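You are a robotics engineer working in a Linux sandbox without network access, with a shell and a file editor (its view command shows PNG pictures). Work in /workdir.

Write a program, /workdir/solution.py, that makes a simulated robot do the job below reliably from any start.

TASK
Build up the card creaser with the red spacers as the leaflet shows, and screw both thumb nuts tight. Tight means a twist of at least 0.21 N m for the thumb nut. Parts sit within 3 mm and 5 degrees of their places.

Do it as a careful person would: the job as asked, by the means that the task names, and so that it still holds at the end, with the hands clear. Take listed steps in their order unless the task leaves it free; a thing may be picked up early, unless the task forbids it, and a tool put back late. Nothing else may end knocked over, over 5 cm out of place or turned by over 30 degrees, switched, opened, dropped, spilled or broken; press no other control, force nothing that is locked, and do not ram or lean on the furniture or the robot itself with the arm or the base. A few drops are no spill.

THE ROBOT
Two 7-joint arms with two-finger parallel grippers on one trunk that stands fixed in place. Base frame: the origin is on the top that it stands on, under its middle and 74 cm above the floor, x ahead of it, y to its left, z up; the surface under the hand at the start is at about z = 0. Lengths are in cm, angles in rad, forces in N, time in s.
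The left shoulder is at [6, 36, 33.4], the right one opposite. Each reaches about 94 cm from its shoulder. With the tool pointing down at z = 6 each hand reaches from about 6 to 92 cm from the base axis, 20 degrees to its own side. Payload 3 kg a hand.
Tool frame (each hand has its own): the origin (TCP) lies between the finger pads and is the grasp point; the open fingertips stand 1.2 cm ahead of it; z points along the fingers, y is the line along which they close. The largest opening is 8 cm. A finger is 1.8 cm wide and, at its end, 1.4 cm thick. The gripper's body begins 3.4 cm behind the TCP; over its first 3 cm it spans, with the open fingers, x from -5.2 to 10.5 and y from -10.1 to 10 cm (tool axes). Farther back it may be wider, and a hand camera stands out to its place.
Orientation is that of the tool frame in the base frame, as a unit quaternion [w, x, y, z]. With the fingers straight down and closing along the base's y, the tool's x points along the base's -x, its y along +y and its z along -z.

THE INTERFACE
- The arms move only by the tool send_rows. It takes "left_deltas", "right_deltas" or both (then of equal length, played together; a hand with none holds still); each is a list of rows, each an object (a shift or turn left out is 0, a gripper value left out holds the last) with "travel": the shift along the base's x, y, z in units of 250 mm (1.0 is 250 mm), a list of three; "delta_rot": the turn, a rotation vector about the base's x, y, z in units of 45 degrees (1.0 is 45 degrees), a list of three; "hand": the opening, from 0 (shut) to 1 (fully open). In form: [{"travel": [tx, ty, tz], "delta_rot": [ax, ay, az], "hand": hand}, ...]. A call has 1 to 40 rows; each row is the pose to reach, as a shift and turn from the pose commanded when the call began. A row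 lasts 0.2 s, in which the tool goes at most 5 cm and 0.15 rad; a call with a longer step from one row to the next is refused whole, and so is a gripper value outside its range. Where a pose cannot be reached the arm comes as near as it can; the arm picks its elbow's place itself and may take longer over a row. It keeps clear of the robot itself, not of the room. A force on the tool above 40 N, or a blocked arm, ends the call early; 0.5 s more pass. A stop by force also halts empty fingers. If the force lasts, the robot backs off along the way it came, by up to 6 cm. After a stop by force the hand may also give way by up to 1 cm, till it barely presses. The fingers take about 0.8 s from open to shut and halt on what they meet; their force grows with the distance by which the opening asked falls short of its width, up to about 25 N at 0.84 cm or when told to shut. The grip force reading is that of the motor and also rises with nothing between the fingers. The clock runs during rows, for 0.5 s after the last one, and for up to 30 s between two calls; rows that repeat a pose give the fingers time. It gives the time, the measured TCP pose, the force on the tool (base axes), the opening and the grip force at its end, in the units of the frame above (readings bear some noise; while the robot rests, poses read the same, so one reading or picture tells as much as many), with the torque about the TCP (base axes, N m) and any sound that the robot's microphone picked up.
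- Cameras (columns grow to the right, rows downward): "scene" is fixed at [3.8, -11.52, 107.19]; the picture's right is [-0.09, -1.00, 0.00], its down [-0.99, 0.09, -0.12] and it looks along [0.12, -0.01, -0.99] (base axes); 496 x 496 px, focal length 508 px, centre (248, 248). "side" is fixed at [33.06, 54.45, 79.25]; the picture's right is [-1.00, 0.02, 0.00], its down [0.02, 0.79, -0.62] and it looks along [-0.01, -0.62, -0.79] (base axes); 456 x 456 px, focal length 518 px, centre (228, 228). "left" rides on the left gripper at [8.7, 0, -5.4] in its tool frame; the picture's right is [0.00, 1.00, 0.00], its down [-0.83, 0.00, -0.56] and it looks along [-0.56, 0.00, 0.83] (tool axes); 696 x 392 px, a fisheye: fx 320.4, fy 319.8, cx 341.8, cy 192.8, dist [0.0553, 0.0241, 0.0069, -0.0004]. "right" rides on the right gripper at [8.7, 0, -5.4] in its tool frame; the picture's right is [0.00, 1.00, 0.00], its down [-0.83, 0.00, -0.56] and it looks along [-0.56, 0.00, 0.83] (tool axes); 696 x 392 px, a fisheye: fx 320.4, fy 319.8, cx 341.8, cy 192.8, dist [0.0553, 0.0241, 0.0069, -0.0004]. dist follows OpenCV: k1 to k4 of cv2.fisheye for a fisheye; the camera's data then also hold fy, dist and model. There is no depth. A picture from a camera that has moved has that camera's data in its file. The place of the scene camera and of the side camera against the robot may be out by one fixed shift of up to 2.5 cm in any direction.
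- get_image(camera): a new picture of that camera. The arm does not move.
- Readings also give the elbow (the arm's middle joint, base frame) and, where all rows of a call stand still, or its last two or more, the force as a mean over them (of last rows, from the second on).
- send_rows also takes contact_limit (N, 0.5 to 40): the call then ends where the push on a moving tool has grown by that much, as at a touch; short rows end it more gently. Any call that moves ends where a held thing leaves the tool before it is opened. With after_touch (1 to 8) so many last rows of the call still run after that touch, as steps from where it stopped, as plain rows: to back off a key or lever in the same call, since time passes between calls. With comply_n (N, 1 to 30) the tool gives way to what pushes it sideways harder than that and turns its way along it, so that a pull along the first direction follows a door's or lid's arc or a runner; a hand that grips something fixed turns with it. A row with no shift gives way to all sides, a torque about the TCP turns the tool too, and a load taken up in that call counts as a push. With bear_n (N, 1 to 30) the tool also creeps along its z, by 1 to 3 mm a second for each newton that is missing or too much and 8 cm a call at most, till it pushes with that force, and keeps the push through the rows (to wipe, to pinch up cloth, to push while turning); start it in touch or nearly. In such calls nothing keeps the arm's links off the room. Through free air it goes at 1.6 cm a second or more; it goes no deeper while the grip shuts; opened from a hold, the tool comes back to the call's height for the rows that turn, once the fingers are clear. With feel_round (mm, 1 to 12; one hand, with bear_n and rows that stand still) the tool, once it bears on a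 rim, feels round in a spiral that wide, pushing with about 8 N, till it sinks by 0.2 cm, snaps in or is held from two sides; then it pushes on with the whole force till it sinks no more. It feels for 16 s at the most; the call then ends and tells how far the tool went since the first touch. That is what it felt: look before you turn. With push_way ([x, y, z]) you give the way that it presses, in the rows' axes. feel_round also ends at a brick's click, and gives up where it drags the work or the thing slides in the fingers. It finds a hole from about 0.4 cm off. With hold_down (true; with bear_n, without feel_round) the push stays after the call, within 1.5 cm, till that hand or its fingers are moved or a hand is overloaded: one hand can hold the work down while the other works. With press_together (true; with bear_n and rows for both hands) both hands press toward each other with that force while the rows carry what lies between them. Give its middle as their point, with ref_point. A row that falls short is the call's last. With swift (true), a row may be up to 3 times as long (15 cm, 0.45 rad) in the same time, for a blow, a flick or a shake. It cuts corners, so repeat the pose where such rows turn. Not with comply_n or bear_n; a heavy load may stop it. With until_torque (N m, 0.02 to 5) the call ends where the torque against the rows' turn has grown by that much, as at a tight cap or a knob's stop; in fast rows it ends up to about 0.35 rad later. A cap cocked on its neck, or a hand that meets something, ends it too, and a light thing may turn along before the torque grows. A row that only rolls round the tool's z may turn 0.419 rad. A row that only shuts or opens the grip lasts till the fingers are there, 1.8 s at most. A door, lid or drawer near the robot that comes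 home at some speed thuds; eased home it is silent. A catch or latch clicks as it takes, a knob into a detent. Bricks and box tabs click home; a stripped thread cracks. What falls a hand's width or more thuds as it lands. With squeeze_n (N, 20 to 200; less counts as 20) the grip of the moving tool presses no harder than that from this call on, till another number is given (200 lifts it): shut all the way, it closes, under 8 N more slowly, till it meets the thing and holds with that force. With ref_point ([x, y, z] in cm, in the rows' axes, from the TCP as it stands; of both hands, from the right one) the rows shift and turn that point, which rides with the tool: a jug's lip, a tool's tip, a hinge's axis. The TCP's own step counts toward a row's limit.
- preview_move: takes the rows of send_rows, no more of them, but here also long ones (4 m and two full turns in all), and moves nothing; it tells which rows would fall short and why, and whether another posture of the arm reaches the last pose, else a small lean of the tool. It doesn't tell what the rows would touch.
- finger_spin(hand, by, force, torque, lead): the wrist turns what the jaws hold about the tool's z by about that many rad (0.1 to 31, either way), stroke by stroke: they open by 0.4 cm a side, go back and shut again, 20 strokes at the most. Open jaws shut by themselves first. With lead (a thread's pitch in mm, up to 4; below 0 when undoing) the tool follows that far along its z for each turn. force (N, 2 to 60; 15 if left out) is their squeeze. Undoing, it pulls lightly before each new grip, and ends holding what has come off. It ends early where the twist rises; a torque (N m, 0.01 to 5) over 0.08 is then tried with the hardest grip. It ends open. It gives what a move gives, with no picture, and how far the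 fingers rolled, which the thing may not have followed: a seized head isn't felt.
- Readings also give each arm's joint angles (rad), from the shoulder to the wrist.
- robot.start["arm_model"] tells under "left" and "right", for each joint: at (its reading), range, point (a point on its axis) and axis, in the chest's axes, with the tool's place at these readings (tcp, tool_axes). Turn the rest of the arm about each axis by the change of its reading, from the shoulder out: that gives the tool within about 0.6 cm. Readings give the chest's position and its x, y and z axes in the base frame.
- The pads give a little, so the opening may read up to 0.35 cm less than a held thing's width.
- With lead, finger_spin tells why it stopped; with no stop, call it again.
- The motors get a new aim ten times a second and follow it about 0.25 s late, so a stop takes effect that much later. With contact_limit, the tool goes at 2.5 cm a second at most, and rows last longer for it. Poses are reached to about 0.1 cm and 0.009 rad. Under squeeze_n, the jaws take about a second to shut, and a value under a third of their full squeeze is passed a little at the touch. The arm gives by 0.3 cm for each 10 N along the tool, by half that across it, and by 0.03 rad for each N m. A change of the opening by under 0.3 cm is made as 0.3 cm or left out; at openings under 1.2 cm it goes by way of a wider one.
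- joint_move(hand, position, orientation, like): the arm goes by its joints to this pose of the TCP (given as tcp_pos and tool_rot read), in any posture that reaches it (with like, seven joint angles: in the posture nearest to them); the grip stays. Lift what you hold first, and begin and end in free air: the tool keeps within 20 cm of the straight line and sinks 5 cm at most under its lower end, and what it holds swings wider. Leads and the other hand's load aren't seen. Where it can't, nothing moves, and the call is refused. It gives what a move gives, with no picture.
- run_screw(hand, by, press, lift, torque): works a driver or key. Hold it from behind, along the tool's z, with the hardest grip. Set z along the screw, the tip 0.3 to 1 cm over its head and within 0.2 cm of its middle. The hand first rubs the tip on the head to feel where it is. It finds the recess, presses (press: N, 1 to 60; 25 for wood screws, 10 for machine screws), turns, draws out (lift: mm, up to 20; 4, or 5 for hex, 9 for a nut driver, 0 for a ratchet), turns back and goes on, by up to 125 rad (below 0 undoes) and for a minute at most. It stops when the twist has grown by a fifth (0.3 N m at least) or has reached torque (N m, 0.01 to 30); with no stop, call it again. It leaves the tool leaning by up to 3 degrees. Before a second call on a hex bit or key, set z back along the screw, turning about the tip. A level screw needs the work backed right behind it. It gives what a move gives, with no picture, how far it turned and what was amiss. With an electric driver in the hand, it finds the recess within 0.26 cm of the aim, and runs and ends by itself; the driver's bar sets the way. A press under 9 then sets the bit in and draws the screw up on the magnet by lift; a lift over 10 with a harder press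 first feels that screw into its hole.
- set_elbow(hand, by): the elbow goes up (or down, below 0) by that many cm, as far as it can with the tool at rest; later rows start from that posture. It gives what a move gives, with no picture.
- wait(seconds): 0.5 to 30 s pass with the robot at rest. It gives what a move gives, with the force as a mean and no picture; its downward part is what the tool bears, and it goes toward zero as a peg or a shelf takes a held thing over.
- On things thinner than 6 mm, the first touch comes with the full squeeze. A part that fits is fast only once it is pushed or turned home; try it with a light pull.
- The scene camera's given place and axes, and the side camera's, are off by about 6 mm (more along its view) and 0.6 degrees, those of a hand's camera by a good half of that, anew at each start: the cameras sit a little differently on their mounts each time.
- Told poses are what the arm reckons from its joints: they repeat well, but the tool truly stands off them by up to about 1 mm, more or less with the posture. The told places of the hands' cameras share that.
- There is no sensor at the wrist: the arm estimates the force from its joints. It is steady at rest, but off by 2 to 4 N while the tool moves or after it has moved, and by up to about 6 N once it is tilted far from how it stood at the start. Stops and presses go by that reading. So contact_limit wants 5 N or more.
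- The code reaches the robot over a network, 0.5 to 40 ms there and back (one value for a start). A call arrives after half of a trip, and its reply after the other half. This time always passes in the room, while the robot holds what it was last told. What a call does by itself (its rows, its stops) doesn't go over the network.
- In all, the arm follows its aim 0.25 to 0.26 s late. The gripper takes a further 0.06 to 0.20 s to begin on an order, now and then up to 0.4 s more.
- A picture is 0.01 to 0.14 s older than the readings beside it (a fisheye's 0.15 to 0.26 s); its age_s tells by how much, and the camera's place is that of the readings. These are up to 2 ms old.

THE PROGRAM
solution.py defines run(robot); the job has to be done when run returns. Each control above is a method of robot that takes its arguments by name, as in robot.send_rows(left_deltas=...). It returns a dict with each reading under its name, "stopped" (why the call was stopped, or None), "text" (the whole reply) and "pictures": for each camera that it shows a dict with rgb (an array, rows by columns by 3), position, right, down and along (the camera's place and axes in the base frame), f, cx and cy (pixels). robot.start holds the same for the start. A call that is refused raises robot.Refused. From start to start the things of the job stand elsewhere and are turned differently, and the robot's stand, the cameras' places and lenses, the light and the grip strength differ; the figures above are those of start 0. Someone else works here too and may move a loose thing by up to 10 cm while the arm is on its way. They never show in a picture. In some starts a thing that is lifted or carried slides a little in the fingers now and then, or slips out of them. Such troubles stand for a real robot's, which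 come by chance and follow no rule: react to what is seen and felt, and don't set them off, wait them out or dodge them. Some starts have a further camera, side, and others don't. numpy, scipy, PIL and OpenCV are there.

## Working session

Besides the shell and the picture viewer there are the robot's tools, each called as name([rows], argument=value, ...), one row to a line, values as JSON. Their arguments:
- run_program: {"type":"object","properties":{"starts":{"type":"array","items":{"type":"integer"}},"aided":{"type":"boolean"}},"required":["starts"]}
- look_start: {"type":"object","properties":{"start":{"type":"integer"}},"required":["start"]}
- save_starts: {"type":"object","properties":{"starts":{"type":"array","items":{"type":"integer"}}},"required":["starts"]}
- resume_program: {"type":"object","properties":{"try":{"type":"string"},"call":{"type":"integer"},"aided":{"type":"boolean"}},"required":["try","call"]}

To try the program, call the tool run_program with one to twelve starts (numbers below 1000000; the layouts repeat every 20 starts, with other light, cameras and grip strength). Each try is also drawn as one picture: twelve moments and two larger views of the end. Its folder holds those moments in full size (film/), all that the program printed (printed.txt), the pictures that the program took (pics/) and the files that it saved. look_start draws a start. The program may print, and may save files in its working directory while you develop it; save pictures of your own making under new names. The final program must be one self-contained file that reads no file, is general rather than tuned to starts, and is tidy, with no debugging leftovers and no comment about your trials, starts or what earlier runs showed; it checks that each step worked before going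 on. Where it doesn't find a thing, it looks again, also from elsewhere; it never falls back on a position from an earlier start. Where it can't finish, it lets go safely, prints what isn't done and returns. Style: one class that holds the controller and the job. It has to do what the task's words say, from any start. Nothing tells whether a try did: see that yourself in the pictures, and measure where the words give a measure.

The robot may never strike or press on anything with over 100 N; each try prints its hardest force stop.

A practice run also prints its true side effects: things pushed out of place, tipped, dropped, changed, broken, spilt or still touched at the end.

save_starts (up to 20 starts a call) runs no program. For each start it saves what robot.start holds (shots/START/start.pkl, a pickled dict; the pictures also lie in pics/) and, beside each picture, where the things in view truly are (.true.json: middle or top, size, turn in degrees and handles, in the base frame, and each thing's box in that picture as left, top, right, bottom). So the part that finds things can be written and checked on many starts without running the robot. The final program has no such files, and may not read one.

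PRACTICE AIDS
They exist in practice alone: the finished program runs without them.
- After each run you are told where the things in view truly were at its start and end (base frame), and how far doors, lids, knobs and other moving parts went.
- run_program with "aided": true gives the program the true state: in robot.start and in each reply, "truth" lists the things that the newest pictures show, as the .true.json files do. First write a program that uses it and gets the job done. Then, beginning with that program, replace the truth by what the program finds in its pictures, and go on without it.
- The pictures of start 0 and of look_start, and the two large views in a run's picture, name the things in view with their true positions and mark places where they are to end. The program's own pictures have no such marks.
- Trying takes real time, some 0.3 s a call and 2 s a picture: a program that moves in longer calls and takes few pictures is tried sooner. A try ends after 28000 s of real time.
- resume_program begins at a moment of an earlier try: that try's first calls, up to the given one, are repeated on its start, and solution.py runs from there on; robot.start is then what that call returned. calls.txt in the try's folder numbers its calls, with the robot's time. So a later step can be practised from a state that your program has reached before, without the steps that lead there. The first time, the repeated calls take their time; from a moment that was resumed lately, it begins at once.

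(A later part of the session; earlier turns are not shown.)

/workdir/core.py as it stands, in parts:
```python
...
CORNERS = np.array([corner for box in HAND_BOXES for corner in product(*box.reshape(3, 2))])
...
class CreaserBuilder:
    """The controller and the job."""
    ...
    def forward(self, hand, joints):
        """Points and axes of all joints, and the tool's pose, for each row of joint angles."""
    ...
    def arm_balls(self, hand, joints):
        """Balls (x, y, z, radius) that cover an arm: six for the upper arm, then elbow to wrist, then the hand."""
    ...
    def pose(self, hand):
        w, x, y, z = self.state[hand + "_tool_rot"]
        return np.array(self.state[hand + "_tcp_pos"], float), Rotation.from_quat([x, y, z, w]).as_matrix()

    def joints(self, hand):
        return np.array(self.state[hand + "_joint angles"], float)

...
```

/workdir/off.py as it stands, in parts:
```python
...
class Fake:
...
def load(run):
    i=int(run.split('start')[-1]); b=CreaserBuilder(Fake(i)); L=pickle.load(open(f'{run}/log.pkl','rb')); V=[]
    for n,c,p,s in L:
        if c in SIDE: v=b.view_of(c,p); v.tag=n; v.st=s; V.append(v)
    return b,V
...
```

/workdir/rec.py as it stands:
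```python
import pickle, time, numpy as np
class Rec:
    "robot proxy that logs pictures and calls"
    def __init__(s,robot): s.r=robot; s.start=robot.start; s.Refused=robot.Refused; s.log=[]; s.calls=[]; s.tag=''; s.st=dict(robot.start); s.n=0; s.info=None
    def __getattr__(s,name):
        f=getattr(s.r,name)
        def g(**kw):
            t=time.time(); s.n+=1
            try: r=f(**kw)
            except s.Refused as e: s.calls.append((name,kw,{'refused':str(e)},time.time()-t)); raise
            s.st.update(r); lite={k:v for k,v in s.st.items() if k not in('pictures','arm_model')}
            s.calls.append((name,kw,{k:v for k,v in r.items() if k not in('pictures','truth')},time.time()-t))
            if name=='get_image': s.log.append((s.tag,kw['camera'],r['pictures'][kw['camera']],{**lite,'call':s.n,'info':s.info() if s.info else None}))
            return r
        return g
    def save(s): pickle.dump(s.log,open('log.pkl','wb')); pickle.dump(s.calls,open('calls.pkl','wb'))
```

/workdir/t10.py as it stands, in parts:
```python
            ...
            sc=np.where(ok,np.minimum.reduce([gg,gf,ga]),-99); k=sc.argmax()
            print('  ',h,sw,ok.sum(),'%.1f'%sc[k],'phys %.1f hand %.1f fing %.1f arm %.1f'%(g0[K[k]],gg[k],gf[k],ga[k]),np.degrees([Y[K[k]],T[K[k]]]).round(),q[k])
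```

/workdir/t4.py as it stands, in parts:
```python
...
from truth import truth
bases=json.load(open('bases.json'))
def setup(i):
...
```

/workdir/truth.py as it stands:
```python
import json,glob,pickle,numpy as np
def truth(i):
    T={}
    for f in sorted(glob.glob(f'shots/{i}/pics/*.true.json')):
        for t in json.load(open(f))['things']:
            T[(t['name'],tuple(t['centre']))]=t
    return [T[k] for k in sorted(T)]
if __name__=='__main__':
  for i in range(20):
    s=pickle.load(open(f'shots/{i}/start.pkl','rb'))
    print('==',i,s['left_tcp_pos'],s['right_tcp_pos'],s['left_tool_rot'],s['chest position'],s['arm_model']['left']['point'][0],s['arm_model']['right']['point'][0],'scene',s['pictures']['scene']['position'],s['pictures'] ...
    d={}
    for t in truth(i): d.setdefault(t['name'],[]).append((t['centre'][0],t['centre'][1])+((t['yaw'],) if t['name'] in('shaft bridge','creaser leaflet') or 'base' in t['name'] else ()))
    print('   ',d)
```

```bash
cd /workdir; cat off.py; cat t46.py; cat dev.py; cat ed1.py; ls runs | tail -30
```

```text
import pickle,glob,numpy as np,cv2,time
from core import *
from PIL import Image
np.set_printoptions(precision=2,suppress=True,linewidth=170)
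NAME={'steel collar':'collar','creasing wheel':'wheel','rubber roller':'roller','long spacer':'spacer','short spacer':'short spacer','shaft bridge':'bridge','thumb nut':'nut'}
class Fake:
    def __init__(s,i): s.start=pickle.load(open(f'/workdir/shots/{i%20}/start.pkl','rb'))
def load(run):
    i=int(run.split('start')[-1]); b=CreaserBuilder(Fake(i)); L=pickle.load(open(f'{run}/log.pkl','rb')); V=[]
    for n,c,p,s in L:
        if c in SIDE: v=b.view_of(c,p); v.tag=n; v.st=s; V.append(v)
    return b,V
def truths(V):
    T=[]
    for v in V:
        for t in v.st.get('truth',[]):
            if not any(u['name']==t['name'] and np.allclose(u['centre'],t['centre'],atol=.5) for u in T): T.append(t)
    return T
def draw(b,v,parts,box=None,k=3):
    im=cv2.resize(v.lens['rgb'],None,fx=k,fy=k,interpolation=cv2.INTER_CUBIC)
    for p in parts:
        m=b.match_edges(v,b.outline(p.kind),p.centre,p.axes,2)
        for P,col,r in((b.project(v,m.points@p.axes.T+p.centre),(255,0,255),18),(m.pixels,(0,255,255),12)):
            for q in P: cv2.circle(im,tuple((((q+.5)*k-.5)*16).astype(int)),r,col,-1,cv2.LINE_AA,4)
    if box is not None:
        c=b.project(v,parts[0].centre).astype(int); x=int(np.clip(c[0]-box[0]//2,0,696-box[0])); y=int(np.clip(c[1]-box[1]//2,0,392-box[1])); im=im[y*k:(y+box[1])*k,x*k:(x+box[0])*k]
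    return im
def tile(ims,cols,out='v/a.png'):
    ims=list(ims)+[np.zeros_like(ims[0])]*(-len(ims)%cols)
    Image.fromarray(np.vstack([np.hstack(ims[i:i+cols]) for i in range(0,len(ims),cols)])).save(out)
SURV=sorted(glob.glob('runs/01[34]_start*'))
def load2(run):
    b,V=load(run); b.mounts=V[-1].st['info']['mounts']; b.base=V[-1].st['info']['base']; return b,V
def zoom(b,v,P,size=(200,150),k=4):
    c=b.project(v,np.array(P,float)).astype(int); x=int(np.clip(c[0]-size[0]//2,0,696-size[0])); y=int(np.clip(c[1]-size[1]//2,0,392-size[1]))
    return cv2.resize(v.lens['rgb'][y:y+size[1],x:x+size[0]],None,fx=k,fy=k,interpolation=cv2.INTER_CUBIC)
def surv(n):
    run,P,snap,T=pickle.load(open(f'/workdir/surv/{n}.pkl','rb')); b=CreaserBuilder(Fake(int(run.split('start')[-1]))); vars(b).update(snap); b.held=None
    for t in T: t['kind']=NAME[t['name']]; t['c']=np.array(t['centre'],float); t['tl']=min(t['tilt'],180-t['tilt'])
    return b,[b.view_of(c,p) for c,p in P],T
def tiltof(p): return np.degrees(np.arccos(min(1,abs(p.axes[2,2]))))
from off import *
import json
ims=[]
G=np.stack(np.meshgrid(np.arange(85,15,-.2),np.arange(-35,-95,-.2),indexing='ij'),-1); G=np.dstack([G,np.zeros(G.shape[:2])])
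for run in['035_start113','035_start133','034_start90','034_start99','034_start87']:
    b,V=load('runs/'+run); vars(b).update(pickle.loads(V[-1].st['info']['snap']))
    v=max((v for v in V if v.hand=='right'),key=lambda v:b.inside(v,b.project(v,np.array([[x,b.base.centre[1]-66,0] for x in range(30,72,4)]))).sum()-.05*v.origin[1]+.1*v.origin[2])
    px=b.project(v,G); im=b.sample(v.lens['rgb'],px)*b.inside(v,px)[...,None].astype(np.uint8); print(run,b.base.centre,v.origin)
    for y in range(-40,-95,-10): cv2.line(im,(int((-35-y)*5),0),(int((-35-y)*5),12),(255,0,0)); cv2.putText(im,str(y),(int((-35-y)*5)-16,24),0,.4,(255,255,0))
    ims.append(im)
tile(ims,5)
for i in range(20): s=Fake(i).start; print(i,round(s['right_tcp_pos'][1]),end='; ')
import sys,time,pickle,inspect,traceback,builtins
sys.path.insert(0,'/workdir')
import core
from core import *
from rec import Rec
np.set_printoptions(precision=2,suppress=True,linewidth=200)
TRACE=['survey','take_aim','pick','set_down','bring_out','thread_on','inspect_hold','tighten','height_on_shaft','caught','lower','settle','recover','clear_round_base']
class Dev(CreaserBuilder):
    def __init__(s,robot):
        s.rec=Rec(robot); s.lines=[]; super().__init__(s.rec); s.lines=[]; s.t0=time.time(); s.fits=[]
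        s.rec.info=lambda:dict(mounts=dict(s.mounts),base=s.base,held=s.held and Record(**vars(s.held)),aims=dict(s.aims),seat=sum(x.filled for x in s.seats),snap=pickle.dumps({k:v for k,v in vars(s).items() if k in('mounts','parts','base','leaflet','seats','aims','held','turned_down','in_doubt','commanded','phantoms','last_kind','setbacks')}))
    def say(s,*a): s.lines.append(f"[{s.rec.n} t{s.state['t']:.0f} r{time.time()-s.t0:.0f}] "+' '.join(str(x) for x in a))
    def look(s,hand):
        s.rec.tag=inspect.stack()[1].function; v=super().look(hand); v.n=len(s.rec.log)-1; return v
    def call(s,control,**k):
        r=super().call(control,**k)
        if r.get('stopped') or control=='finger_spin':
            h=k.get('hand') or [x for x in SIDE if x+'_deltas' in k][0]
            s.say('   ',control,'STOP',str(r.get('stopped'))[:70],s.pose(h)[0],r.get(h+'_force'),r.get('fingers rolled',[l for l in r['text'].split('\n') if 'rolled' in l] or ''),'open',s.opening(h))
        snd=[l for l in r.get('text','').split('\n') if l.startswith(('sound','heard'))]
        if snd: s.say('    SOUND',snd)
        return r
    def fit(s,views,part,freedom,reaches=(5,3,2),frame=np.eye(3),calibrate=False):
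        f=super().fit(views,part,freedom,reaches,frame,calibrate); who=inspect.stack()[1].function
        if who in('take','inspect_hold'):
            s.say('    fit',who,[v.n for v in views],f.centre,'d',(f.centre-part.centre)@frame*10,'rot',np.degrees(Rotation.from_matrix(frame.T@f.axes@part.axes.T@frame).as_rotvec()).round(1),f.agreement)
        return f
    def seek(s,view,part,freedom,shifts,frame=np.eye(3)):
        f=super().seek(view,part,freedom,shifts,frame); who=inspect.stack()[1].function
        s.say('    seek',who,view.n,f.centre,'d',(f.centre-part.centre)@frame*10,'rot',np.degrees(Rotation.from_matrix(frame.T@f.axes@part.axes.T@frame).as_rotvec()).round(1),f.agreement,round(f.merit,2)); return f
    def survey(s):
        super().survey(); s.say('SURVEY',s.base.centre,{k[0][0]+str(k[1]):(v*10).round(1).tolist() for k,v in s.aims.items()},'missing',s.missing(),' '.join(f"{p.kind[:3]}{'' if s.upright(p) else '~'}{p.centre[0]:.1f},{p.centre[1]:.1f}/{p.merit:.2f}" for p in s.parts))
    def take(s,part,g):
        s.say('PICK',part.kind,part.centre,g.hand,np.degrees([g.yaw,g.tilt]).round(),'gap %.1f guard %.1f'%(g.gap,g.guard),'up',part.axes[2,2].round(2)); super().take(part,g); s.say('  held',s.held.centre,'open',s.opening(g.hand))
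    def inspect_seat(s,hand,seat):
        p=super().inspect_seat(hand,seat); s.say('  SEAT',seat.kind,p and (((p.centre-seat.centre)*10).round(1).tolist(),p.agreement.round(2).tolist(),round(float(p.merit),2))); return p
    def set_down(s): super().set_down(); s.say("  SETDOWN",s.parts[-1].centre,"up",s.parts[-1].axes[2,2].round(2))
    def thread_on(s,seat):
        super().thread_on(seat); s.say('  ON',seat.kind,seat.sides,s.pose(s.held.hand)[0],'err',(s.pose(s.held.hand)[0]-s.seated_pose(seat)[0])*10)
def main(robot,cls=Dev,job=None):
    b=cls(robot)
    def pr(*a): b.say('>>>',*a); builtins.print(f'[{b.rec.n}]',*a)
    core.print=pr
    try: job(b) if job else b.build()
    except Exception: tb=traceback.format_exc(); b.say(tb); builtins.print(tb[-900:])
    open('trace.txt','w').write('\n'.join(b.lines)+'\n'); b.rec.save(); builtins.print('real %.0f s'%(time.time()-b.t0))
def resumed(robot,layout):
    import pickle
    s=pickle.load(open(f'/workdir/shots/{layout%20}/start.pkl','rb'))
    for k in('arm_model','chest position'): robot.start.setdefault(k,s[k])
    return robot
import re,glob
def find(test):
    fs=[f for f in sorted(glob.glob('src/*.py')) if test(open(f).read())]; assert len(fs)==1,fs; return fs[0]
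def sub(*x):
    a,b=x[-2:]
    try: f=find(lambda s:a in s)
    except AssertionError as e: raise SystemExit(f'sub {a!r} {e}')
    s=open(f).read(); assert s.count(a)==1,(f,a,s.count(a)); open(f,'w').write(s.replace(a,b))
def method(*x):
    name,new=x[-2:]; f=find(lambda s:'    def '+name+'(' in s)
    s=open(f).read(); m=re.search(r'^(    @\w+\n)?    def '+name+r'\(.*?(?=^\n*    (?:def |@|# -----)|^\n*def |^\n*\Z)',s,re.S|re.M); assert m,name
    open(f,'w').write(s[:m.start()]+new.strip('\n')+('\n' if new.strip() else '')+s[m.end()+(0 if new.strip() else 1):])
031_start9
032_start60
032_start67
032_start70
032_start71
032_start75
032_start77
032_start78
032_start79
033_start17
034_start80
034_start82
034_start86
034_start87
034_start90
034_start91
034_start93
034_start94
034_start95
034_start97
034_start98
034_start99
035_start106
035_start107
035_start113
035_start117
035_start133
035_start137
035_start86
035_start93
```

View /workdir/v/a.png

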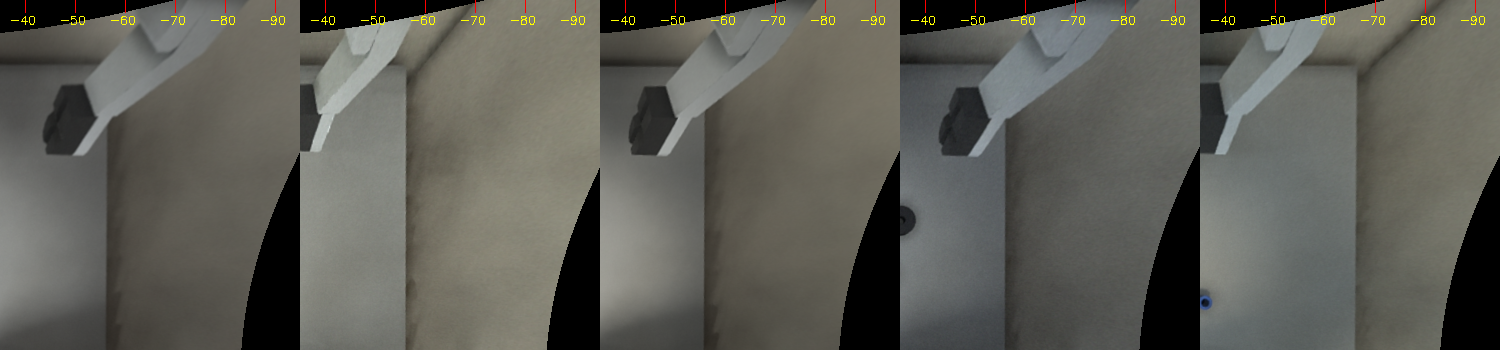

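```bash
cd /workdir; cat rec.py; ls runs/035_start113; ls runs/035_start113/film; python - <<'E'
import pickle
c=pickle.load(open('runs/035_start113/calls.pkl','rb'))
print(len(c)); print(str(c[3])[:1500])
E
```

```text
import pickle, time, numpy as np
class Rec:
    "robot proxy that logs pictures and calls"
    def __init__(s,robot): s.r=robot; s.start=robot.start; s.Refused=robot.Refused; s.log=[]; s.calls=[]; s.tag=''; s.st=dict(robot.start); s.n=0; s.info=None
    def __getattr__(s,name):
        f=getattr(s.r,name)
        def g(**kw):
            t=time.time(); s.n+=1
            try: r=f(**kw)
            except s.Refused as e: s.calls.append((name,kw,{'refused':str(e)},time.time()-t)); raise
            s.st.update(r); lite={k:v for k,v in s.st.items() if k not in('pictures','arm_model')}
            s.calls.append((name,kw,{k:v for k,v in r.items() if k not in('pictures','truth')},time.time()-t))
            if name=='get_image': s.log.append((s.tag,kw['camera'],r['pictures'][kw['camera']],{**lite,'call':s.n,'info':s.info() if s.info else None}))
            return r
        return g
    def save(s): pickle.dump(s.log,open('log.pkl','wb')); pickle.dump(s.calls,open('calls.pkl','wb'))
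calls.pkl
calls.txt
film
film.png
log.pkl
pics
printed.txt
solution.py
trace.txt
00_0s.png
01_36s.png
02_89s.png
03_133s.png
04_191s.png
05_326s.png
06_477s.png
07_756s.png
08_884s.png
09_1034s.png
10_1315s.png
11_1541s.png
860
('wait', {'seconds': 0.5}, {'stopped': None, 'text': 't: 5.8\nleft_tcp_pos: [36.03, 23.99, 34.04]\nleft_tool_rot: [-0.173, 0.001, 0.985, 0.0]\nleft_force: [2.2, 1.4, 0.8]\nleft_mean force: [2.18, 1.4, 0.73]\nleft_torque: [-0.12, 0.15, 0.1]\nleft_opening: 7.99\nleft_grip_force: 0.1\nleft_joint angles: [0.304, -0.492, 0.01, 2.499, 0.11, 1.466, 0.281]\nleft_elbow: [-1.3, 38.21, 65.19]\nright_tcp_pos: [36.97, -46.0, 46.03]\nright_tool_rot: [-0.001, 0.001, 1.0, 0.0]\nright_force: [-1.2, 0.2, 0.3]\nright_mean force: [-1.13, 0.18, 0.41]\nright_torque: [-0.05, -0.18, 0.04]\nright_opening: 7.99\nright_grip_force: 0.0\nright_joint angles: [-0.297, -0.742, -0.01, 2.409, -0.009, 1.475, -0.304]\nright_elbow: [-8.6, -31.6, 62.29]\nchest position: [-0.01, -0.0, 33.4]\nchest axes: [[1.0, 0.0, 0.0], [0.0, 1.0, 0.0], [0.0, 0.0, 1.0]]\nhead pan, tilt: [0.113, 1.201]', 't': 5.8, 'left_tcp_pos': [36.03, 23.99, 34.04], 'left_tool_rot': [-0.173, 0.001, 0.985, 0.0], 'left_force': [2.2, 1.4, 0.8], 'left_mean force': [2.18, 1.4, 0.73], 'left_torque': [-0.12, 0.15, 0.1], 'left_opening': 7.99, 'left_grip_force': 0.1, 'left_joint angles': [0.304, -0.492, 0.01, 2.499, 0.11, 1.466, 0.281], 'left_elbow': [-1.3, 38.21, 65.19], 'right_tcp_pos': [36.97, -46.0, 46.03], 'right_tool_rot': [-0.001, 0.001, 1.0, 0.0], 'right_force': [-1.2, 0.2, 0.3], 'right_mean force': [-1.13, 0.18, 0.41], 'right_torque': [-0.05, -0.18, 0.04], 'right_opening': 7.99, 'right_grip_force': 0.0, 'right_joint angles': [-0.297, -0.742, -0
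```

```bash
cd /workdir; export OMP_NUM_THREADS=1; cat > t47.py <<'E'
from off import *
import json,sys
B=json.load(open('bases.json')) if 0 else None
for run in sorted(glob.glob(sys.argv[1])):
    i=int(run.split('start')[-1]); b=CreaserBuilder(Fake(i)); C=pickle.load(open(run+'/calls.pkl','rb'))
    L=pickle.load(open(run+'/log.pkl','rb')); by=L[-1][3]['info']['base'].centre[1]; del L
    J=[b.joints('right')]; N=[0]
    for n,c in enumerate(C):
        j=c[2].get('right_joint angles')
        if j is not None and np.abs(np.array(j)-J[-1]).max()>.01: J.append(np.array(j)); N.append(n)
    path=np.vstack([np.linspace(a,c,12) for a,c in zip(J,J[1:])]); idx=np.repeat(N[1:],12)
    A=b.arm_balls('right',path)[:,:-1]; ay=A[...,1]-A[...,3]
    tcp,tool=b.forward('right',path)[2:]; hy=((tool@CORNERS.T)[:,1]+tcp[:,1:2]).min(1)
    k=np.unravel_index(ay.argmin(),ay.shape); h=hy.argmin()
    print(run,'edge %.0f'%(by-63),'start',b.pose('right')[0],'arm %.1f ball %d at'%(ay.min(),k[1]),A[k][:3],idx[k[0]],'hand %.1f'%hy.min(),tcp[h],idx[h])
E
python t47.py 'runs/03[45]_start*'; for i in $(seq 0 19); do python -c "
import pickle;s=pickle.load(open('shots/$i/start.pkl','rb'));print($i,s['right_tcp_pos'],s['left_tcp_pos'])"; done
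```

```text
runs/034_start80 edge -66 start [ 40.89 -45.41  36.56] arm -55.8 ball 6 at [  4.73 -49.77  63.49] 142 hand -58.6 [ 33.41 -46.74   9.93] 341
runs/034_start82 edge -66 start [ 45.69 -45.48  30.58] arm -55.8 ball 6 at [  4.8  -49.85  63.48] 5 hand -56.6 [ 40.29 -46.47  39.37] 146
runs/034_start86 edge -66 start [ 43.88 -30.07  36.76] arm -55.8 ball 6 at [  4.6  -49.82  63.49] 152 hand -56.3 [ 37.04 -46.08  46.04] 1041
runs/034_start87 edge -66 start [ 44.18 -32.08  40.1 ] arm -55.8 ball 6 at [  4.66 -49.81  63.48] 266 hand -57.3 [ 43.08 -46.97  32.88] 218
runs/034_start90 edge -56 start [ 56.47 -23.62  35.98] arm -55.7 ball 6 at [  4.45 -49.71  63.5 ] 5 hand -56.2 [ 36.98 -46.02  45.97] 317
runs/034_start91 edge -66 start [ 43.97 -29.85  36.06] arm -55.7 ball 6 at [  4.79 -49.73  63.52] 320 hand -56.3 [ 37.   -46.07  45.96] 389
runs/034_start93 edge -56 start [ 57.32 -36.01  38.93] arm -55.9 ball 6 at [  4.72 -49.85  63.47] 746 hand -56.3 [ 37.02 -46.08  46.09] 118
runs/034_start94 edge -76 start [ 30.15 -42.09  33.72] arm -55.7 ball 6 at [  4.61 -49.66  63.56] 6 hand -57.1 [ 40.27 -47.16  37.28] 506
runs/034_start95 edge -66 start [ 61.59 -28.81  35.82] arm -55.8 ball 6 at [  4.8  -49.83  63.5 ] 5 hand -56.3 [ 37.03 -46.06  46.03] 382
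runs/034_start97 edge -66 start [ 53.1  -37.95  32.81] arm -55.9 ball 6 at [  4.75 -49.87  63.44] 6 hand -58.5 [ 41.85 -48.53  30.45] 358
runs/034_start98 edge -76 start [ 44.2  -26.19  39.97] arm -55.7 ball 6 at [  4.39 -49.7   63.52] 5 hand -56.3 [ 36.97 -46.04  46.02] 57
runs/034_start99 edge -56 start [66.49 -6.92 29.95] arm -55.7 ball 6 at [  4.46 -49.67  63.53] 17 hand -56.3 [ 37.03 -46.06  45.99] 556
runs/035_start106 edge -66 start [ 43.88 -30.07  36.76] arm -55.8 ball 6 at [  4.75 -49.81  63.51] 256 hand -56.3 [ 36.93 -46.07  46.07] 572
runs/035_start107 edge -66 start [ 44.18 -32.08  40.1 ] arm -55.8 ball 6 at [  4.81 -49.77  63.51] 99 hand -56.4 [ 37.   -46.12  45.97] 588
runs/035_start113 edge -56 start [ 57.32 -36.01  38.93] arm -55.8 ball 6 at [  4.8  -49.82  63.48] 160 hand -56.3 [ 36.96 -46.07  46.06] 787
runs/035_start117 edge -66 start [ 53.1  -37.95  32.81] arm -55.6 ball 6 at [  4.51 -49.61  63.55] 17 hand -58.6 [ 42.03 -48.77  28.63] 295
runs/035_start133 edge -56 start [ 57.32 -36.01  38.93] arm -55.8 ball 6 at [  4.79 -49.82  63.49] 173 hand -56.3 [ 36.97 -46.07  45.98] 180
runs/035_start137 edge -66 start [ 53.1  -37.95  32.81] arm -55.9 ball 6 at [  4.79 -49.87  63.44] 5 hand -58.5 [ 41.89 -48.61  30.5 ] 368
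runs/035_start86 edge -66 start [ 43.88 -30.07  36.76] arm -55.7 ball 6 at [  4.41 -49.7   63.54] 17 hand -56.3 [ 36.93 -46.11  45.99] 188
runs/035_start93 edge -56 start [ 57.32 -36.01  38.93] arm -55.8 ball 6 at [  4.7  -49.85  63.47] 286 hand -56.3 [ 36.96 -46.07  46.06] 12
0 [40.89, -45.41, 36.56] [55.28, 4.64, 37.3]
1 [53.56, -3.35, 40.24] [44.58, 50.26, 34.84]
2 [45.69, -45.48, 30.58] [59.56, 6.15, 32.26]
3 [51.39, -10.42, 35.5] [42.04, 32.72, 39.82]
4 [46.34, -32.78, 33.61] [61.83, 10.15, 31.95]
5 [60.22, -29.29, 34.87] [50.04, 13.02, 35.56]
6 [43.88, -30.07, 36.76] [55.8, 4.46, 30.17]
7 [44.18, -32.08, 40.1] [55.69, 11.91, 39.1]
8 [53.68, -44.73, 34.89] [54.52, -4.74, 37.55]
9 [56.44, -40.31, 34.29] [54.42, 12.21, 34.21]
10 [56.47, -23.62, 35.98] [48.41, 23.64, 35.97]
11 [43.97, -29.85, 36.06] [55.37, 8.27, 32.57]
12 [51.49, -25.01, 40.44] [48.06, 19.01, 32.17]
13 [57.32, -36.01, 38.93] [37.58, 51.08, 40.85]
14 [30.15, -42.09, 33.72] [55.43, -7.66, 31.29]
15 [61.59, -28.81, 35.82] [53.39, 14.6, 29.85]
16 [58.39, -16.15, 39.58] [53.93, 21.54, 40.72]
17 [53.1, -37.95, 32.81] [61.68, 22.77, 37.93]
18 [44.2, -26.19, 39.97] [56.98, 15.97, 40.06]
19 [66.49, -6.92, 29.95] [43.64, 51.01, 34.44]
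```

```bash
cd /workdir; cat plantest.py | head -60; grep -n "WALL" src/*.py; ls surv | head; ls surv | wc -l; cat src/25_find.py
```

```text
from kin import *
from truth import truth
import pickle,json,sys
s=pickle.load(open('shots/0/start.pkl','rb')); M=s['arm_model']; B=json.load(open('bases.json'))
park={}
for h in SH:
    p=np.array([[42,SG[h]*42,50.]]); q,e=ik(M[h],seed(h,p,0),p,ori(0)[None]); C,r,_=spheres(M[h],q); park[h]=(C[0],r); print(q.round(2),e)
cand=[(y,t) for t in(0,-20,20,35,45) for y in range(-180,180,10)]
Y=np.array([c[0] for c in cand]);T=np.array([c[1] for c in cand]); R=np.array([ori(*c) for c in cand])
for i in range(20):
    th=[t for t in truth(i) if 'leaflet' not in t['name']]; b=B[str(i)]; out=[]
    for t in th:
        if 'short' in t['name'] : continue
        X=[column((b[0],b[1]+k*2.85),2.8,11) for k in(1,-1)]+[column((b[0],b[1]+k*2.85),.6,13.2,4) for k in(1,-1)]
        X.append(np.array([[b[0]+u,b[1]+w,1.3] for u in np.linspace(-5,5,11) for w in np.linspace(-7.5,7.5,16) if abs(u)==5 or abs(w)==7.5]+[[b[0]+u,b[1]+w,.7] for u in(-1.2,0,1.2) for w in(-9.8,-8.7,8.7,9.8)]))
        for o in th:
            if o is t: continue
            if 'bridge' in o['name']:
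                a=np.radians(o['yaw']); X.append(np.array([[o['centre'][0]+u*np.cos(a)-w*np.sin(a),o['centre'][1]+u*np.sin(a)+w*np.cos(a),1] for u in np.linspace(-4.7,4.7,10) for w in(-1.5,0,1.5)]))
            else: X.append(column(o['centre'],o['size'][0]/2,o['size'][2]))
        X+=[column((25,y),1.3,3.2) for y in(29,39,-35,-45) if 0]
        X.append(np.array([[47+.55*z,y,z] for z in np.arange(0,27,2.) for y in np.arange(-35,35,2.)]))
        X=np.vstack(X); c=np.array(t['centre']); X=X[np.linalg.norm(X[:,:2]-c[:2],axis=1)<25]
        br='bridge' in t['name']; o=(3 if br else t['size'][0])+1.0
        Rk=R
        if br: Y2=np.where(Y>=0,t['yaw'],t['yaw']+180); Rk=np.array([ori(y,tt) for y,tt in zip(Y2,T)])
        else: Y2=Y
        p=np.tile(c,(len(R),1)); p[:,2]=np.where(T==0,1.35,1.65)+(2 if 'spacer' in t['name'] else 0)
        best=[]
        for h in SH:
            oth=park['left' if h=='right' else 'right']; q=seed(h,p,Y2); sc=np.full(len(R),9.); sg=np.full(len(R),9.); ok=np.ones(len(R),bool)
            lo,hi=np.array(M[h]['range']).T
            for k in(0,4,9,15):
                pk=p-k*Rk[...,2]; q,e=ik(M[h],q,pk,Rk,25 if k==0 else 8); ok&=(e<.2)&(np.minimum(q-lo,hi-q).min(1)>.03)
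                sg=np.minimum(sg,selfgap(M[h],q,oth)); bd,fg=handgap(pk,Rk,o,X,np.zeros(len(X)))
                C,r,_=spheres(M[h],q); ar=gap(C[:,6:20],r[6:20],X,np.zeros(len(X)))
                sc=np.minimum.reduce([sc,bd-.3,fg,ar-.5])
            tot=np.where(ok,np.minimum(sc,sg-1.5),-9)
            for tt in(0,1):
                k=np.argmax(np.where((T!=0)==tt,tot,-10)); best.append((round(float(tot[k]),1),h[0],int(Y2[k]),int(T[k]),round(float(sc[k]),1),round(float(sg[k]),1)))
        v=max(b_ for b_ in best if b_[3]==0)
        if v[0]<.4: print(i,t['name'],c[:2],'vert',v,'tilt',max(b_ for b_ in best if b_[3]!=0),flush=True)
src/00_head.py:47:WALL = Record(behind=20.0, radius=1000.0)
src/30_plan.py:26:        wall = [self.leaflet.foot + [WALL.behind + WALL.radius, 0, 20]]
src/30_plan.py:27:        groups = [(sheet @ self.leaflet.axes.T + self.leaflet.foot, 1.3), (np.array(wall), WALL.radius),
0.pkl
1.pkl
10.pkl
11.pkl
12.pkl
13.pkl
14.pkl
15.pkl
16.pkl
17.pkl
50
    def find_leaflet(self, views):
        """The middle and the heading of the leaflet's foot: a long straight step from table to paper."""
        plans = [self.plan_view(view, "steel", 0) for view in views]
        step = np.r_[-np.ones(4), 0, np.ones(4)][:, None] / 4
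        rises = [np.clip(cv2.filter2D(plan, -1, step), -0.1, 0.15) * covered for plan, covered in plans]
        rise = (np.sum(rises, 0) / np.maximum(2, np.sum([covered for _, covered in plans], 0))).astype(np.float32)
        span = np.arange(-LEAFLET.half_width, LEAFLET.half_width, CELL)
        best = Record(score=0.03, foot=None)
        for yaw in np.radians(np.arange(-30, 30.1, 1)):
            line = np.zeros((len(span) + 1, len(span) + 1), np.float32)
            cells = np.rint(np.outer([-np.sin(yaw), np.cos(yaw)], span) / CELL).astype(int) + len(span) // 2
            np.add.at(line, tuple(cells), 1 / len(span))
            scores = cv2.filter2D(rise, -1, line, borderType=cv2.BORDER_CONSTANT)
            scores[GRID[..., 0] < self.base.centre[0] + 2 * PLATE[0]] = 0
            if scores.max() > best.score:
                foot = GRID[np.unravel_index(scores.argmax(), scores.shape)]
                best = Record(score=scores.max(), foot=np.r_[foot, 0], axes=self.turn(UP, yaw))
        return None if best.foot is None else best

    def on_open_table(self, point):
        """Whether a loose part could lie here: in the work area, not in the robot, a shaft or the leaflet."""
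        trunk = self.trunk_balls()
        depth, along, _ = (point - self.leaflet.foot) @ self.leaflet.axes
        return (np.linalg.norm(point - self.base.centre) < WORK_RADIUS
                and np.min(np.linalg.norm(trunk[:, :3] - point, axis=1) - trunk[:, 3]) > 0
                and min(np.linalg.norm((point - self.shaft(side))[:2]) for side in (0, 1)) > 2
                and depth < (-0.8 if abs(along) < LEAFLET.half_width else 7))

    def candidates(self, views, kind, lying=False, propped=False):
        """Parts of a kind that the pictures suggest, each with how well its outline and colour bear it out."""
        shape = KINDS[kind]
        yaws = np.arange(12) * np.pi / 12
        if lying:
            middle, level, freedom = shape.radius, 1.5 * shape.radius, [0.3, 0.3, 0, 0, 0, 0.2]
            stencils = [self.stencil(shape.height / 2 + 0.15, shape.radius, yaw) for yaw in yaws]
        elif kind == "bridge":
            middle, level, freedom = shape.height / 2, shape.height, [0.3, 0.3, 0, 0, 0, 0.2]
            stencils = [self.stencil(shape.reach, shape.radius, yaw) for yaw in yaws]
        else:
            middle, level, freedom = shape.height / 2, shape.height, [0.3, 0.3, 0, 0, 0, 0]
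            stencils = [self.stencil(shape.rim, shape.rim, 0, shape.bore)]
        threshold, doubt = STEEL_DOUBTS if shape.colour == "steel" else COLOUR_DOUBTS
        if propped:
            level, freedom, threshold = level + 0.6, ANY_POSE, 0.6 * threshold
        found = []
        for place, number in self.peaks(views, shape.colour, level, stencils, threshold):
            centre = np.r_[place, self.floor(place) + middle]
            if len(found) < (12 if propped else 24) and self.on_open_table(centre):
                headings = self.turn(UP, yaws[number] + np.arange(3 if lying else 1) * np.pi / 3)
                guesses = [Record(kind=kind, centre=centre, axes=axes)
                           for axes in headings @ self.turn([0, 1, 0], lying * np.pi / 2)]
                part = self.settle(views, self.propped_poses(guesses[0]) if propped else guesses, freedom)
                part.rank -= doubt * propped
                found.append(part)
        return [part for part in found if self.part_balls(part)[:, 2].min() > 0]

    def settle(self, views, guesses, freedom):
        """The best fit from some guesses. One that is neither bad nor good is shifted and turned while that helps."""
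        part, gain = self.best_of(views, guesses, freedom), 1
        while gain > 0.02 and 0.3 < part.rank < 0.7:
            changes = [((x, y, 0), 0) for x, y in [(0.6, 0), (-0.6, 0), (0, 0.6), (0, -0.6)]] + [(0, 1.0), (0, -1.0)]
            guesses = [Record(kind=part.kind, centre=part.centre + shift, axes=self.turn(UP, yaw) @ part.axes)
                       for shift, yaw in changes]
            rival = self.best_of(views, guesses, freedom)
            gain = rival.rank - part.rank
            part = rival if gain > 0 else part
        if self.upright(part):
            part.axes = self.levelled(part.axes)
        return part

    def best_of(self, views, guesses, freedom):
        """The best fit from some guesses, with its merit in the best two pictures and its rank in most of them."""
        seeing = [view for view in views if self.inside(view, self.project(view, guesses[0].centre), 8)]
        fits = [self.fit(seeing, guess, freedom, (2.5 * KINDS[guess.kind].radius, 3, 2)) for guess in guesses]
        for part in fits:
            merits = sorted([0] * len(views) + [self.merit(view, part) for view in seeing])
            part.merit, part.rank = np.mean(merits[-2:]), np.mean(merits[-2 * len(views) // 3:] + merits[-2:])
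        return max(fits, key=lambda part: part.rank)

    def propped_poses(self, part):
        """How a part might rest that lies on top of another thing, or leans on it from any side."""
        poses = [Record(kind=part.kind, centre=part.centre + 1.5 * UP, axes=part.axes)]
        for angle in np.arange(6) * np.pi / 3:
            leant = Record(kind=part.kind, centre=part.centre * [1, 1, 0],
                           axes=self.turn([np.cos(angle), np.sin(angle), 0], 1.2 / KINDS[part.kind].reach) @ part.axes)
            leant.centre[2] = 0.45 - self.part_balls(leant)[:, 2].min()
            poses.append(leant)
        return poses

    def shaft(self, side):
        """The foot of the shaft at the yellow dot (0) or at the black dot (1)."""
        return self.base.centre + self.base.axes @ [0, SHAFT_Y * (1 - 2 * side), PLATE[2] / 2]
```

```bash
cd /workdir; cat src/20_vision.py
```

```text
    # ---------------------------------------------------------------- seeing

    def look(self, hand):
        """A picture from a hand's camera, taken at rest."""
        self.call("wait", seconds=0.5)
        return self.view_of(hand, self.call("get_image", camera=hand)["pictures"][hand])

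    @staticmethod
    def view_of(hand, picture):
        """A picture scaled so that the grey table comes out as 1 in every channel, with its camera."""
        image = picture["rgb"].astype(np.float32)
        pixels = image[::4, ::4].reshape(-1, 3)
        grey = pixels[(np.ptp(pixels, axis=1) < 0.22 * pixels.max(1)) & (pixels.max(1) > 0.5 * np.median(pixels))]
        axes = Rotation.from_matrix(np.transpose([picture["right"], picture["down"], picture["along"]])).as_matrix()
        return Record(hand=hand, lens=picture, image=image / np.median(grey if len(grey) else pixels + 1, 0),
                      origin=np.array(picture["position"], float), axes=axes)

    def eye(self, view):
        """Where the camera truly was, given the measured error of its mount."""
        mount = self.mounts[view.hand]
        return view.origin + view.axes @ mount[:3], view.axes @ self.turn(mount[3:], 1.0)

    def project(self, view, points):
        origin, axes = self.eye(view)
        local, lens = (points - origin) @ axes, view.lens
        off_axis = np.hypot(local[..., 0], local[..., 1]) + 1e-9
        angle = np.minimum(np.arctan2(off_axis, local[..., 2]), 1.5)
        scale = angle * np.polyval([*lens["dist"][::-1], 1], angle * angle) / off_axis
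        return local[..., :2] * scale[..., None] * [lens["f"], lens["fy"]] + [lens["cx"], lens["cy"]]

    @staticmethod
    def sample(image, pixels):
        return cv2.remap(image, pixels.astype(np.float32), None, cv2.INTER_LINEAR, borderMode=cv2.BORDER_REPLICATE)

    @staticmethod
    def inside(view, pixels, margin=3):
        return np.all((pixels > margin) & (pixels < np.array(view.image.shape[1::-1]) - 1 - margin), axis=-1)

    @staticmethod
    def likeness(image, colour):
        """How well each pixel has a colour, from 0 to 1. Steel is grey, so it goes by brightness."""
        red, green, blue = np.moveaxis(image, -1, 0)
        light = (red + green + blue) / 3 + 0.1
        tint = (np.maximum(np.maximum(red, green), blue) - np.minimum(np.minimum(red, green), blue)) / light
        if colour == "steel":
            return np.clip(np.log(light) + 0.7, 0, 1.2)
        if colour == "grey":
            return np.clip(2.5 - 7 * tint, 0, 1)
        if colour == "black":
            return np.clip(3.5 - 5 * light, 0, 1) * np.clip(2.5 - 7 * tint, 0, 1)
        excess, full = {"yellow": (np.minimum(red - blue, 1.6 * (green - blue)), 0.7), "red": (red - 1.6 * green, 0.5),
                        "blue": (blue - red, 0.7), "green": (np.minimum(green - red, 2 * (green - blue)), 0.3)}[colour]
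        return np.clip(1.5 * excess / light / full - 0.3, 0, 1)

    @staticmethod
    def ring_edges(centre, radius, faces=((0, 1), (0, 1)), count=36):
        """A level circle: points, tangents, and the normals of the two faces that meet there (outward, upward)."""
        angles = np.arange(count) * 2 * np.pi / count
        outward = np.c_[np.cos(angles), np.sin(angles), np.zeros(count)]
        normals = [out * outward + up * UP for out, up in faces]
        return np.hstack([centre + radius * outward, np.cross(UP, outward), *normals])

    @staticmethod
    def box_edges(half_x, half_y, height):
        """The long edges of a box's top and foot, in the same form."""
        edges = []
        for outward, along in [((1, 0, 0), (0, 1, 0)), ((0, 1, 0), (1, 0, 0))]:
            for side in (1, -1):
                size = np.array([half_x, half_y, 0])
                for share in np.linspace(-0.88, 0.88, int(1.5 * size @ along) + 6):
                    point = size * (side * np.array(outward) + share * np.array(along))
                    edges += [[*point + level * height / 2 * UP, *along, *level * UP, *side * np.array(outward)]
                              for level in (1, -1)]
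        return np.array(edges)

    def outline(self, kind):
        """The edges of a part or of the base about its middle, and how much each counts where it is no silhouette."""
        if kind == "base":
            rim = self.box_edges(*PLATE)
            marks = [([DOT.x, y, PLATE[2] / 2], DOT.radius) for y in (SHAFT_Y, -SHAFT_Y)]
            marks += [([0, y, SCREW.z - PLATE[2] / 2], SCREW.radius) for y in (SCREW.y, -SCREW.y)]
            groups = [(rim[rim[:, 2] > 0], 0)] + [(self.ring_edges(*mark, count=14), 1) for mark in marks]
        elif kind == "bridge":
            shape = KINDS[kind]
            groups = [(self.box_edges(shape.reach, shape.radius, shape.height), CREASE)]
            groups += [(self.ring_edges([x, 0, shape.height / 2], shape.bore, count=14), 1)
                       for x in (SHAFT_Y, -SHAFT_Y)]
        else:
            half = np.array(PROFILES[kind])
            corners = np.vstack([half, half[::-1] * [1, -1]])
            normals = (np.roll(corners, -1, 0) - corners)[:, ::-1] * [-1, 1]
            groups = [(self.ring_edges(z * UP, radius, (normals[k - 1], normals[k]), 48 if radius > 1 else 24), CREASE)
                      for k, (radius, z) in enumerate(corners)]
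            for z in np.linspace(-0.75, 0.75, int(5 * half[-1, 1])) * half[-1, 1]:
                wall = self.ring_edges(z * UP, half[-1, 0], ((1, 0), (1, 0)), 72)
                outward, sideways = wall[:, 6:9], wall[:, 3:6] * np.tan(np.pi / 72)
                groups.append((np.c_[wall[:, :3], np.tile(UP, (72, 1)), outward + sideways, outward - sideways], 0))
        edges = np.vstack([np.c_[edges, np.full(len(edges), counts)] for edges, counts in groups])
        return Record(kind=kind, edges=edges)

    def visible_edges(self, outline, eye):
        """The points of an outline that the body itself does not hide from an eye, and how much each counts."""
        edges = outline.edges
        facing = [np.sum((eye - edges[:, :3]) * edges[:, k:k + 3], 1) > 0 for k in (6, 9)]
        counts = np.where(facing[0] ^ facing[1], 1, (facing[0] & facing[1]) * edges[:, 12])
        edges, counts = edges[counts > 0], counts[counts > 0]
        if outline.kind in PROFILES:
            rays = eye - edges[:, :3]
            rays /= np.linalg.norm(rays, axis=1, keepdims=True)
            points = edges[:, None, :3] + np.geomspace(0.08, 5, 14)[:, None] * rays[:, None]
            radius, z = np.hypot(points[..., 0], points[..., 1]), np.abs(points[..., 2])
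            radii, levels = np.transpose(PROFILES[outline.kind])
            inner = np.interp(z, levels[:2], radii[:2])
            outer = np.interp(z, levels[:1:-1], radii[:1:-1])
            free = ~np.any((z < levels[1] - 0.01) & (radius > inner + 0.01) & (radius < outer - 0.01), 1)
            edges, counts = edges[free], counts[free]
        return edges, counts

    def match_edges(self, view, outline, centre, axes, reach):
        """Seeks the picture's edge across each visible point of an outline, within some pixels."""
        edges, counts = self.visible_edges(outline, (self.eye(view)[0] - centre) @ axes)
        pixels = self.project(view, edges[:, :3] @ axes.T + centre)
        along = self.project(view, (edges[:, :3] + 0.01 * edges[:, 3:6]) @ axes.T + centre) - pixels
        along /= np.linalg.norm(along, axis=1, keepdims=True) + 1e-12
        across = along[:, ::-1] * [-1, 1]
        offsets = np.arange(-round(2 * reach) - 4, round(2 * reach) + 5) / 2
        lines = pixels[:, None] + across[:, None] * offsets[:, None]
        profile = sum(self.sample(view.image, lines + along[:, None] * k) for k in (-1, 0, 1)) / 3
        contrast = np.linalg.norm(profile[:, 4:] - profile[:, :-4], axis=2)
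        before, middle, after = contrast[:, :-4], contrast[:, 2:-2], contrast[:, 4:]
        worth = np.where((middle >= before) & (middle >= after), middle, 0) / (1 + (offsets[4:-4] / reach) ** 2)
        best = np.arange(len(pixels)), worth.argmax(1)
        bend = np.minimum(before[best] - 2 * middle[best] + after[best], -1e-6)
        shift = offsets[4:-4][best[1]] + np.clip(0.5 * (before[best] - after[best]) / bend, -0.5, 0.5)
        framed = self.inside(view, pixels, reach + 2)
        found = framed & (worth[best] > EDGE_CONTRAST)
        return Record(points=edges[found, :3], pixels=(pixels + across * shift[:, None])[found], across=across[found],
                      weight=(counts * np.minimum(1, middle[best] / (3 * EDGE_CONTRAST)))[found],
                      agreement=counts ** 2 @ (found & (np.abs(shift) < 1)) / (counts ** 2 @ np.maximum(framed, 0.5)))

    def fit(self, views, part, freedom, reaches=(5, 3, 2), frame=np.eye(3), calibrate=False):
        """Moves a part until its outline lies on the pictures' edges, and gives the agreement in each picture.

        freedom tells how far it may shift along and turn about the axes of a frame. With calibrate the
        cameras' mounts are fitted along with it.
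        """
        outline = self.outline(part.kind)
        spread = np.r_[freedom, calibrate * np.tile([0.4] * 3 + [0.007] * 3, 2)]
        free = spread > 0

        def placed(unknowns):
            values = np.zeros(len(spread))
            values[free] = unknowns * spread[free]
            if calibrate:
                self.mounts = dict(zip(SIDE, values[6:].reshape(2, 6)))
            return part.centre + frame @ values[:3], self.turn(frame @ values[3:6], 1.0) @ part.axes

        def misfit(unknowns, matches):
            centre, axes = placed(unknowns)
            errors = [0.3 * unknowns]
            for view, match in zip(views, matches):
                offsets = self.project(view, match.points @ axes.T + centre) - match.pixels
                errors.append(match.weight * np.sum(offsets * match.across, 1))
            return np.concatenate(errors)

        unknowns = np.zeros(free.sum())
        for reach in reaches:
            matches = [self.match_edges(view, outline, *placed(unknowns), reach) for view in views]
            unknowns = least_squares(misfit, unknowns, args=(matches,), loss="cauchy", f_scale=reach / 5, max_nfev=8).x
        centre, axes = placed(unknowns)
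        agreement = [self.match_edges(view, outline, centre, axes, 2).agreement for view in views]
        return Record(kind=part.kind, centre=centre, axes=axes, agreement=np.array(agreement))

    def colour_share(self, view, part):
        """How well a part has its colour in a picture, on its upper face or else at its middle."""
        shape = KINDS[part.kind]
        face = self.ring_edges(np.sign(part.axes[2, 2]) * shape.height / 2 * UP, 0.75 * shape.radius, count=16)[:, :3]
        points = part.centre + np.array([face, face * [0.4, 0.4, 0]]) @ part.axes.T
        colours = self.sample(view.image, self.project(view, points))
        return self.likeness(colours, "grey" if shape.colour == "steel" else shape.colour).mean(1).max()

    def merit(self, view, part):
        """How well a picture bears a part out, by its outline and its colour."""
        agreement = self.match_edges(view, self.outline(part.kind), part.centre, part.axes, 2).agreement
        return agreement * min(1, self.colour_share(view, part) / 0.6)

    def seek(self, view, part, freedom, shifts, frame=np.eye(3)):
        """The best fit of a part in one picture, from several first guesses."""
        guesses = [Record(kind=part.kind, centre=part.centre + frame @ shift, axes=part.axes) for shift in shifts]
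        fits = [self.fit([view], guess, freedom, (7, 4, 2), frame) for guess in guesses]
        best = max(fits, key=lambda fit: fit.agreement[0])
        best.merit = self.merit(view, best)
        return best

    @staticmethod
    def upright(part):
        return abs(part.axes[2, 2]) > 0.995

    @classmethod
    def levelled(cls, axes):
        """Axes that nearly stand on an end, set plumb."""
        return cls.turn(np.cross(axes[:, 2], UP * np.sign(axes[2, 2])), 1.0) @ axes

    @classmethod
    def bearing(cls, part):
        """The heading of the bridge's length, or that in which a round part leans."""
        if part.kind == "bridge":
            return cls.heading(part.axes[:, 0])
        return 0.0 if cls.upright(part) else cls.heading(part.axes[:, 2])

    def floor(self, points):
        """The height of what lies under points: the table or the base's plate."""
        if self.base is None:
            return np.zeros(points.shape[:-1])
        local = (points[..., :2] - self.base.centre[:2]) @ self.base.axes[:2, :2]
        return PLATE[2] * np.all(np.abs(local) < PLATE[:2], axis=-1)

    def plan_view(self, view, colour, height):
        """A picture's likeness to a colour as seen from above at a height, and which cells the picture covers."""
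        pixels = self.project(view, np.dstack([GRID, self.floor(GRID) + height]))
        image = self.likeness(view.image, colour)
        if colour == "green" and self.base is not None:
            corners = np.array([[x, y, z] for x in (1, -1) for y in (1, -1) for z in (0.5, -0.5)])
            for size in (PLATE + 0.1, [1.4, SCREW.y + 1.3, PLATE[2]]):
                box = self.project(view, corners * size @ self.base.axes.T + self.base.centre)
                cv2.fillConvexPoly(image, cv2.convexHull(np.int32(box)), 0)
        return self.sample(image, pixels), self.inside(view, pixels)

    @staticmethod
    def stencil(half_length, half_width, yaw, bore=None):
        """Weights that answer to a rectangle, or to a ring with a bore, against what lies round it."""
        span = np.arange(-int(np.hypot(half_length, half_width) / CELL) - 4, 0.5) * CELL
        x, y = np.meshgrid(*[np.r_[span, -span[-2::-1]]] * 2, indexing="ij")
        if bore is None:
            beyond = np.maximum(abs(x * np.cos(yaw) + y * np.sin(yaw)) - half_length,
                                abs(y * np.cos(yaw) - x * np.sin(yaw)) - half_width)
        else:
            beyond = np.hypot(x, y) - half_length
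        body, hole = beyond < -0.1, np.hypot(x, y) < (bore or 0) - 0.1
        body &= np.hypot(x, y) >= (bore or 0)
        border = (beyond > 0.1) & (beyond < 0.6)
        share = 0.35 if hole.any() else 0
        return body / body.sum() - (1 - share) * border / border.sum() - share * hole / max(1, hole.sum())

    def peaks(self, views, colour, height, stencils, threshold):
        """Where a stencil answers in two pictures at once: place and stencil's number, the most widely seen first."""
        plans = [self.plan_view(view, colour, height) for view in views]
        scores, support = [], []
        for stencil in stencils:
            answers = np.sort([cv2.filter2D(plan, -1, stencil) * covered for plan, covered in plans], 0)
            scores.append(answers[-2:].mean(0))
            support.append(scores[-1] + 3 * answers[(len(views) - 1) // 2:].mean(0))
        best, support = np.max(scores, 0), np.max(support, 0)
        cells = zip(*np.nonzero((best > threshold) & (best == cv2.dilate(best, np.ones((11, 11))))))
        return [(GRID[cell], np.argmax([score[cell] for score in scores]))
                for cell in sorted(cells, key=lambda cell: -support[cell])]
```

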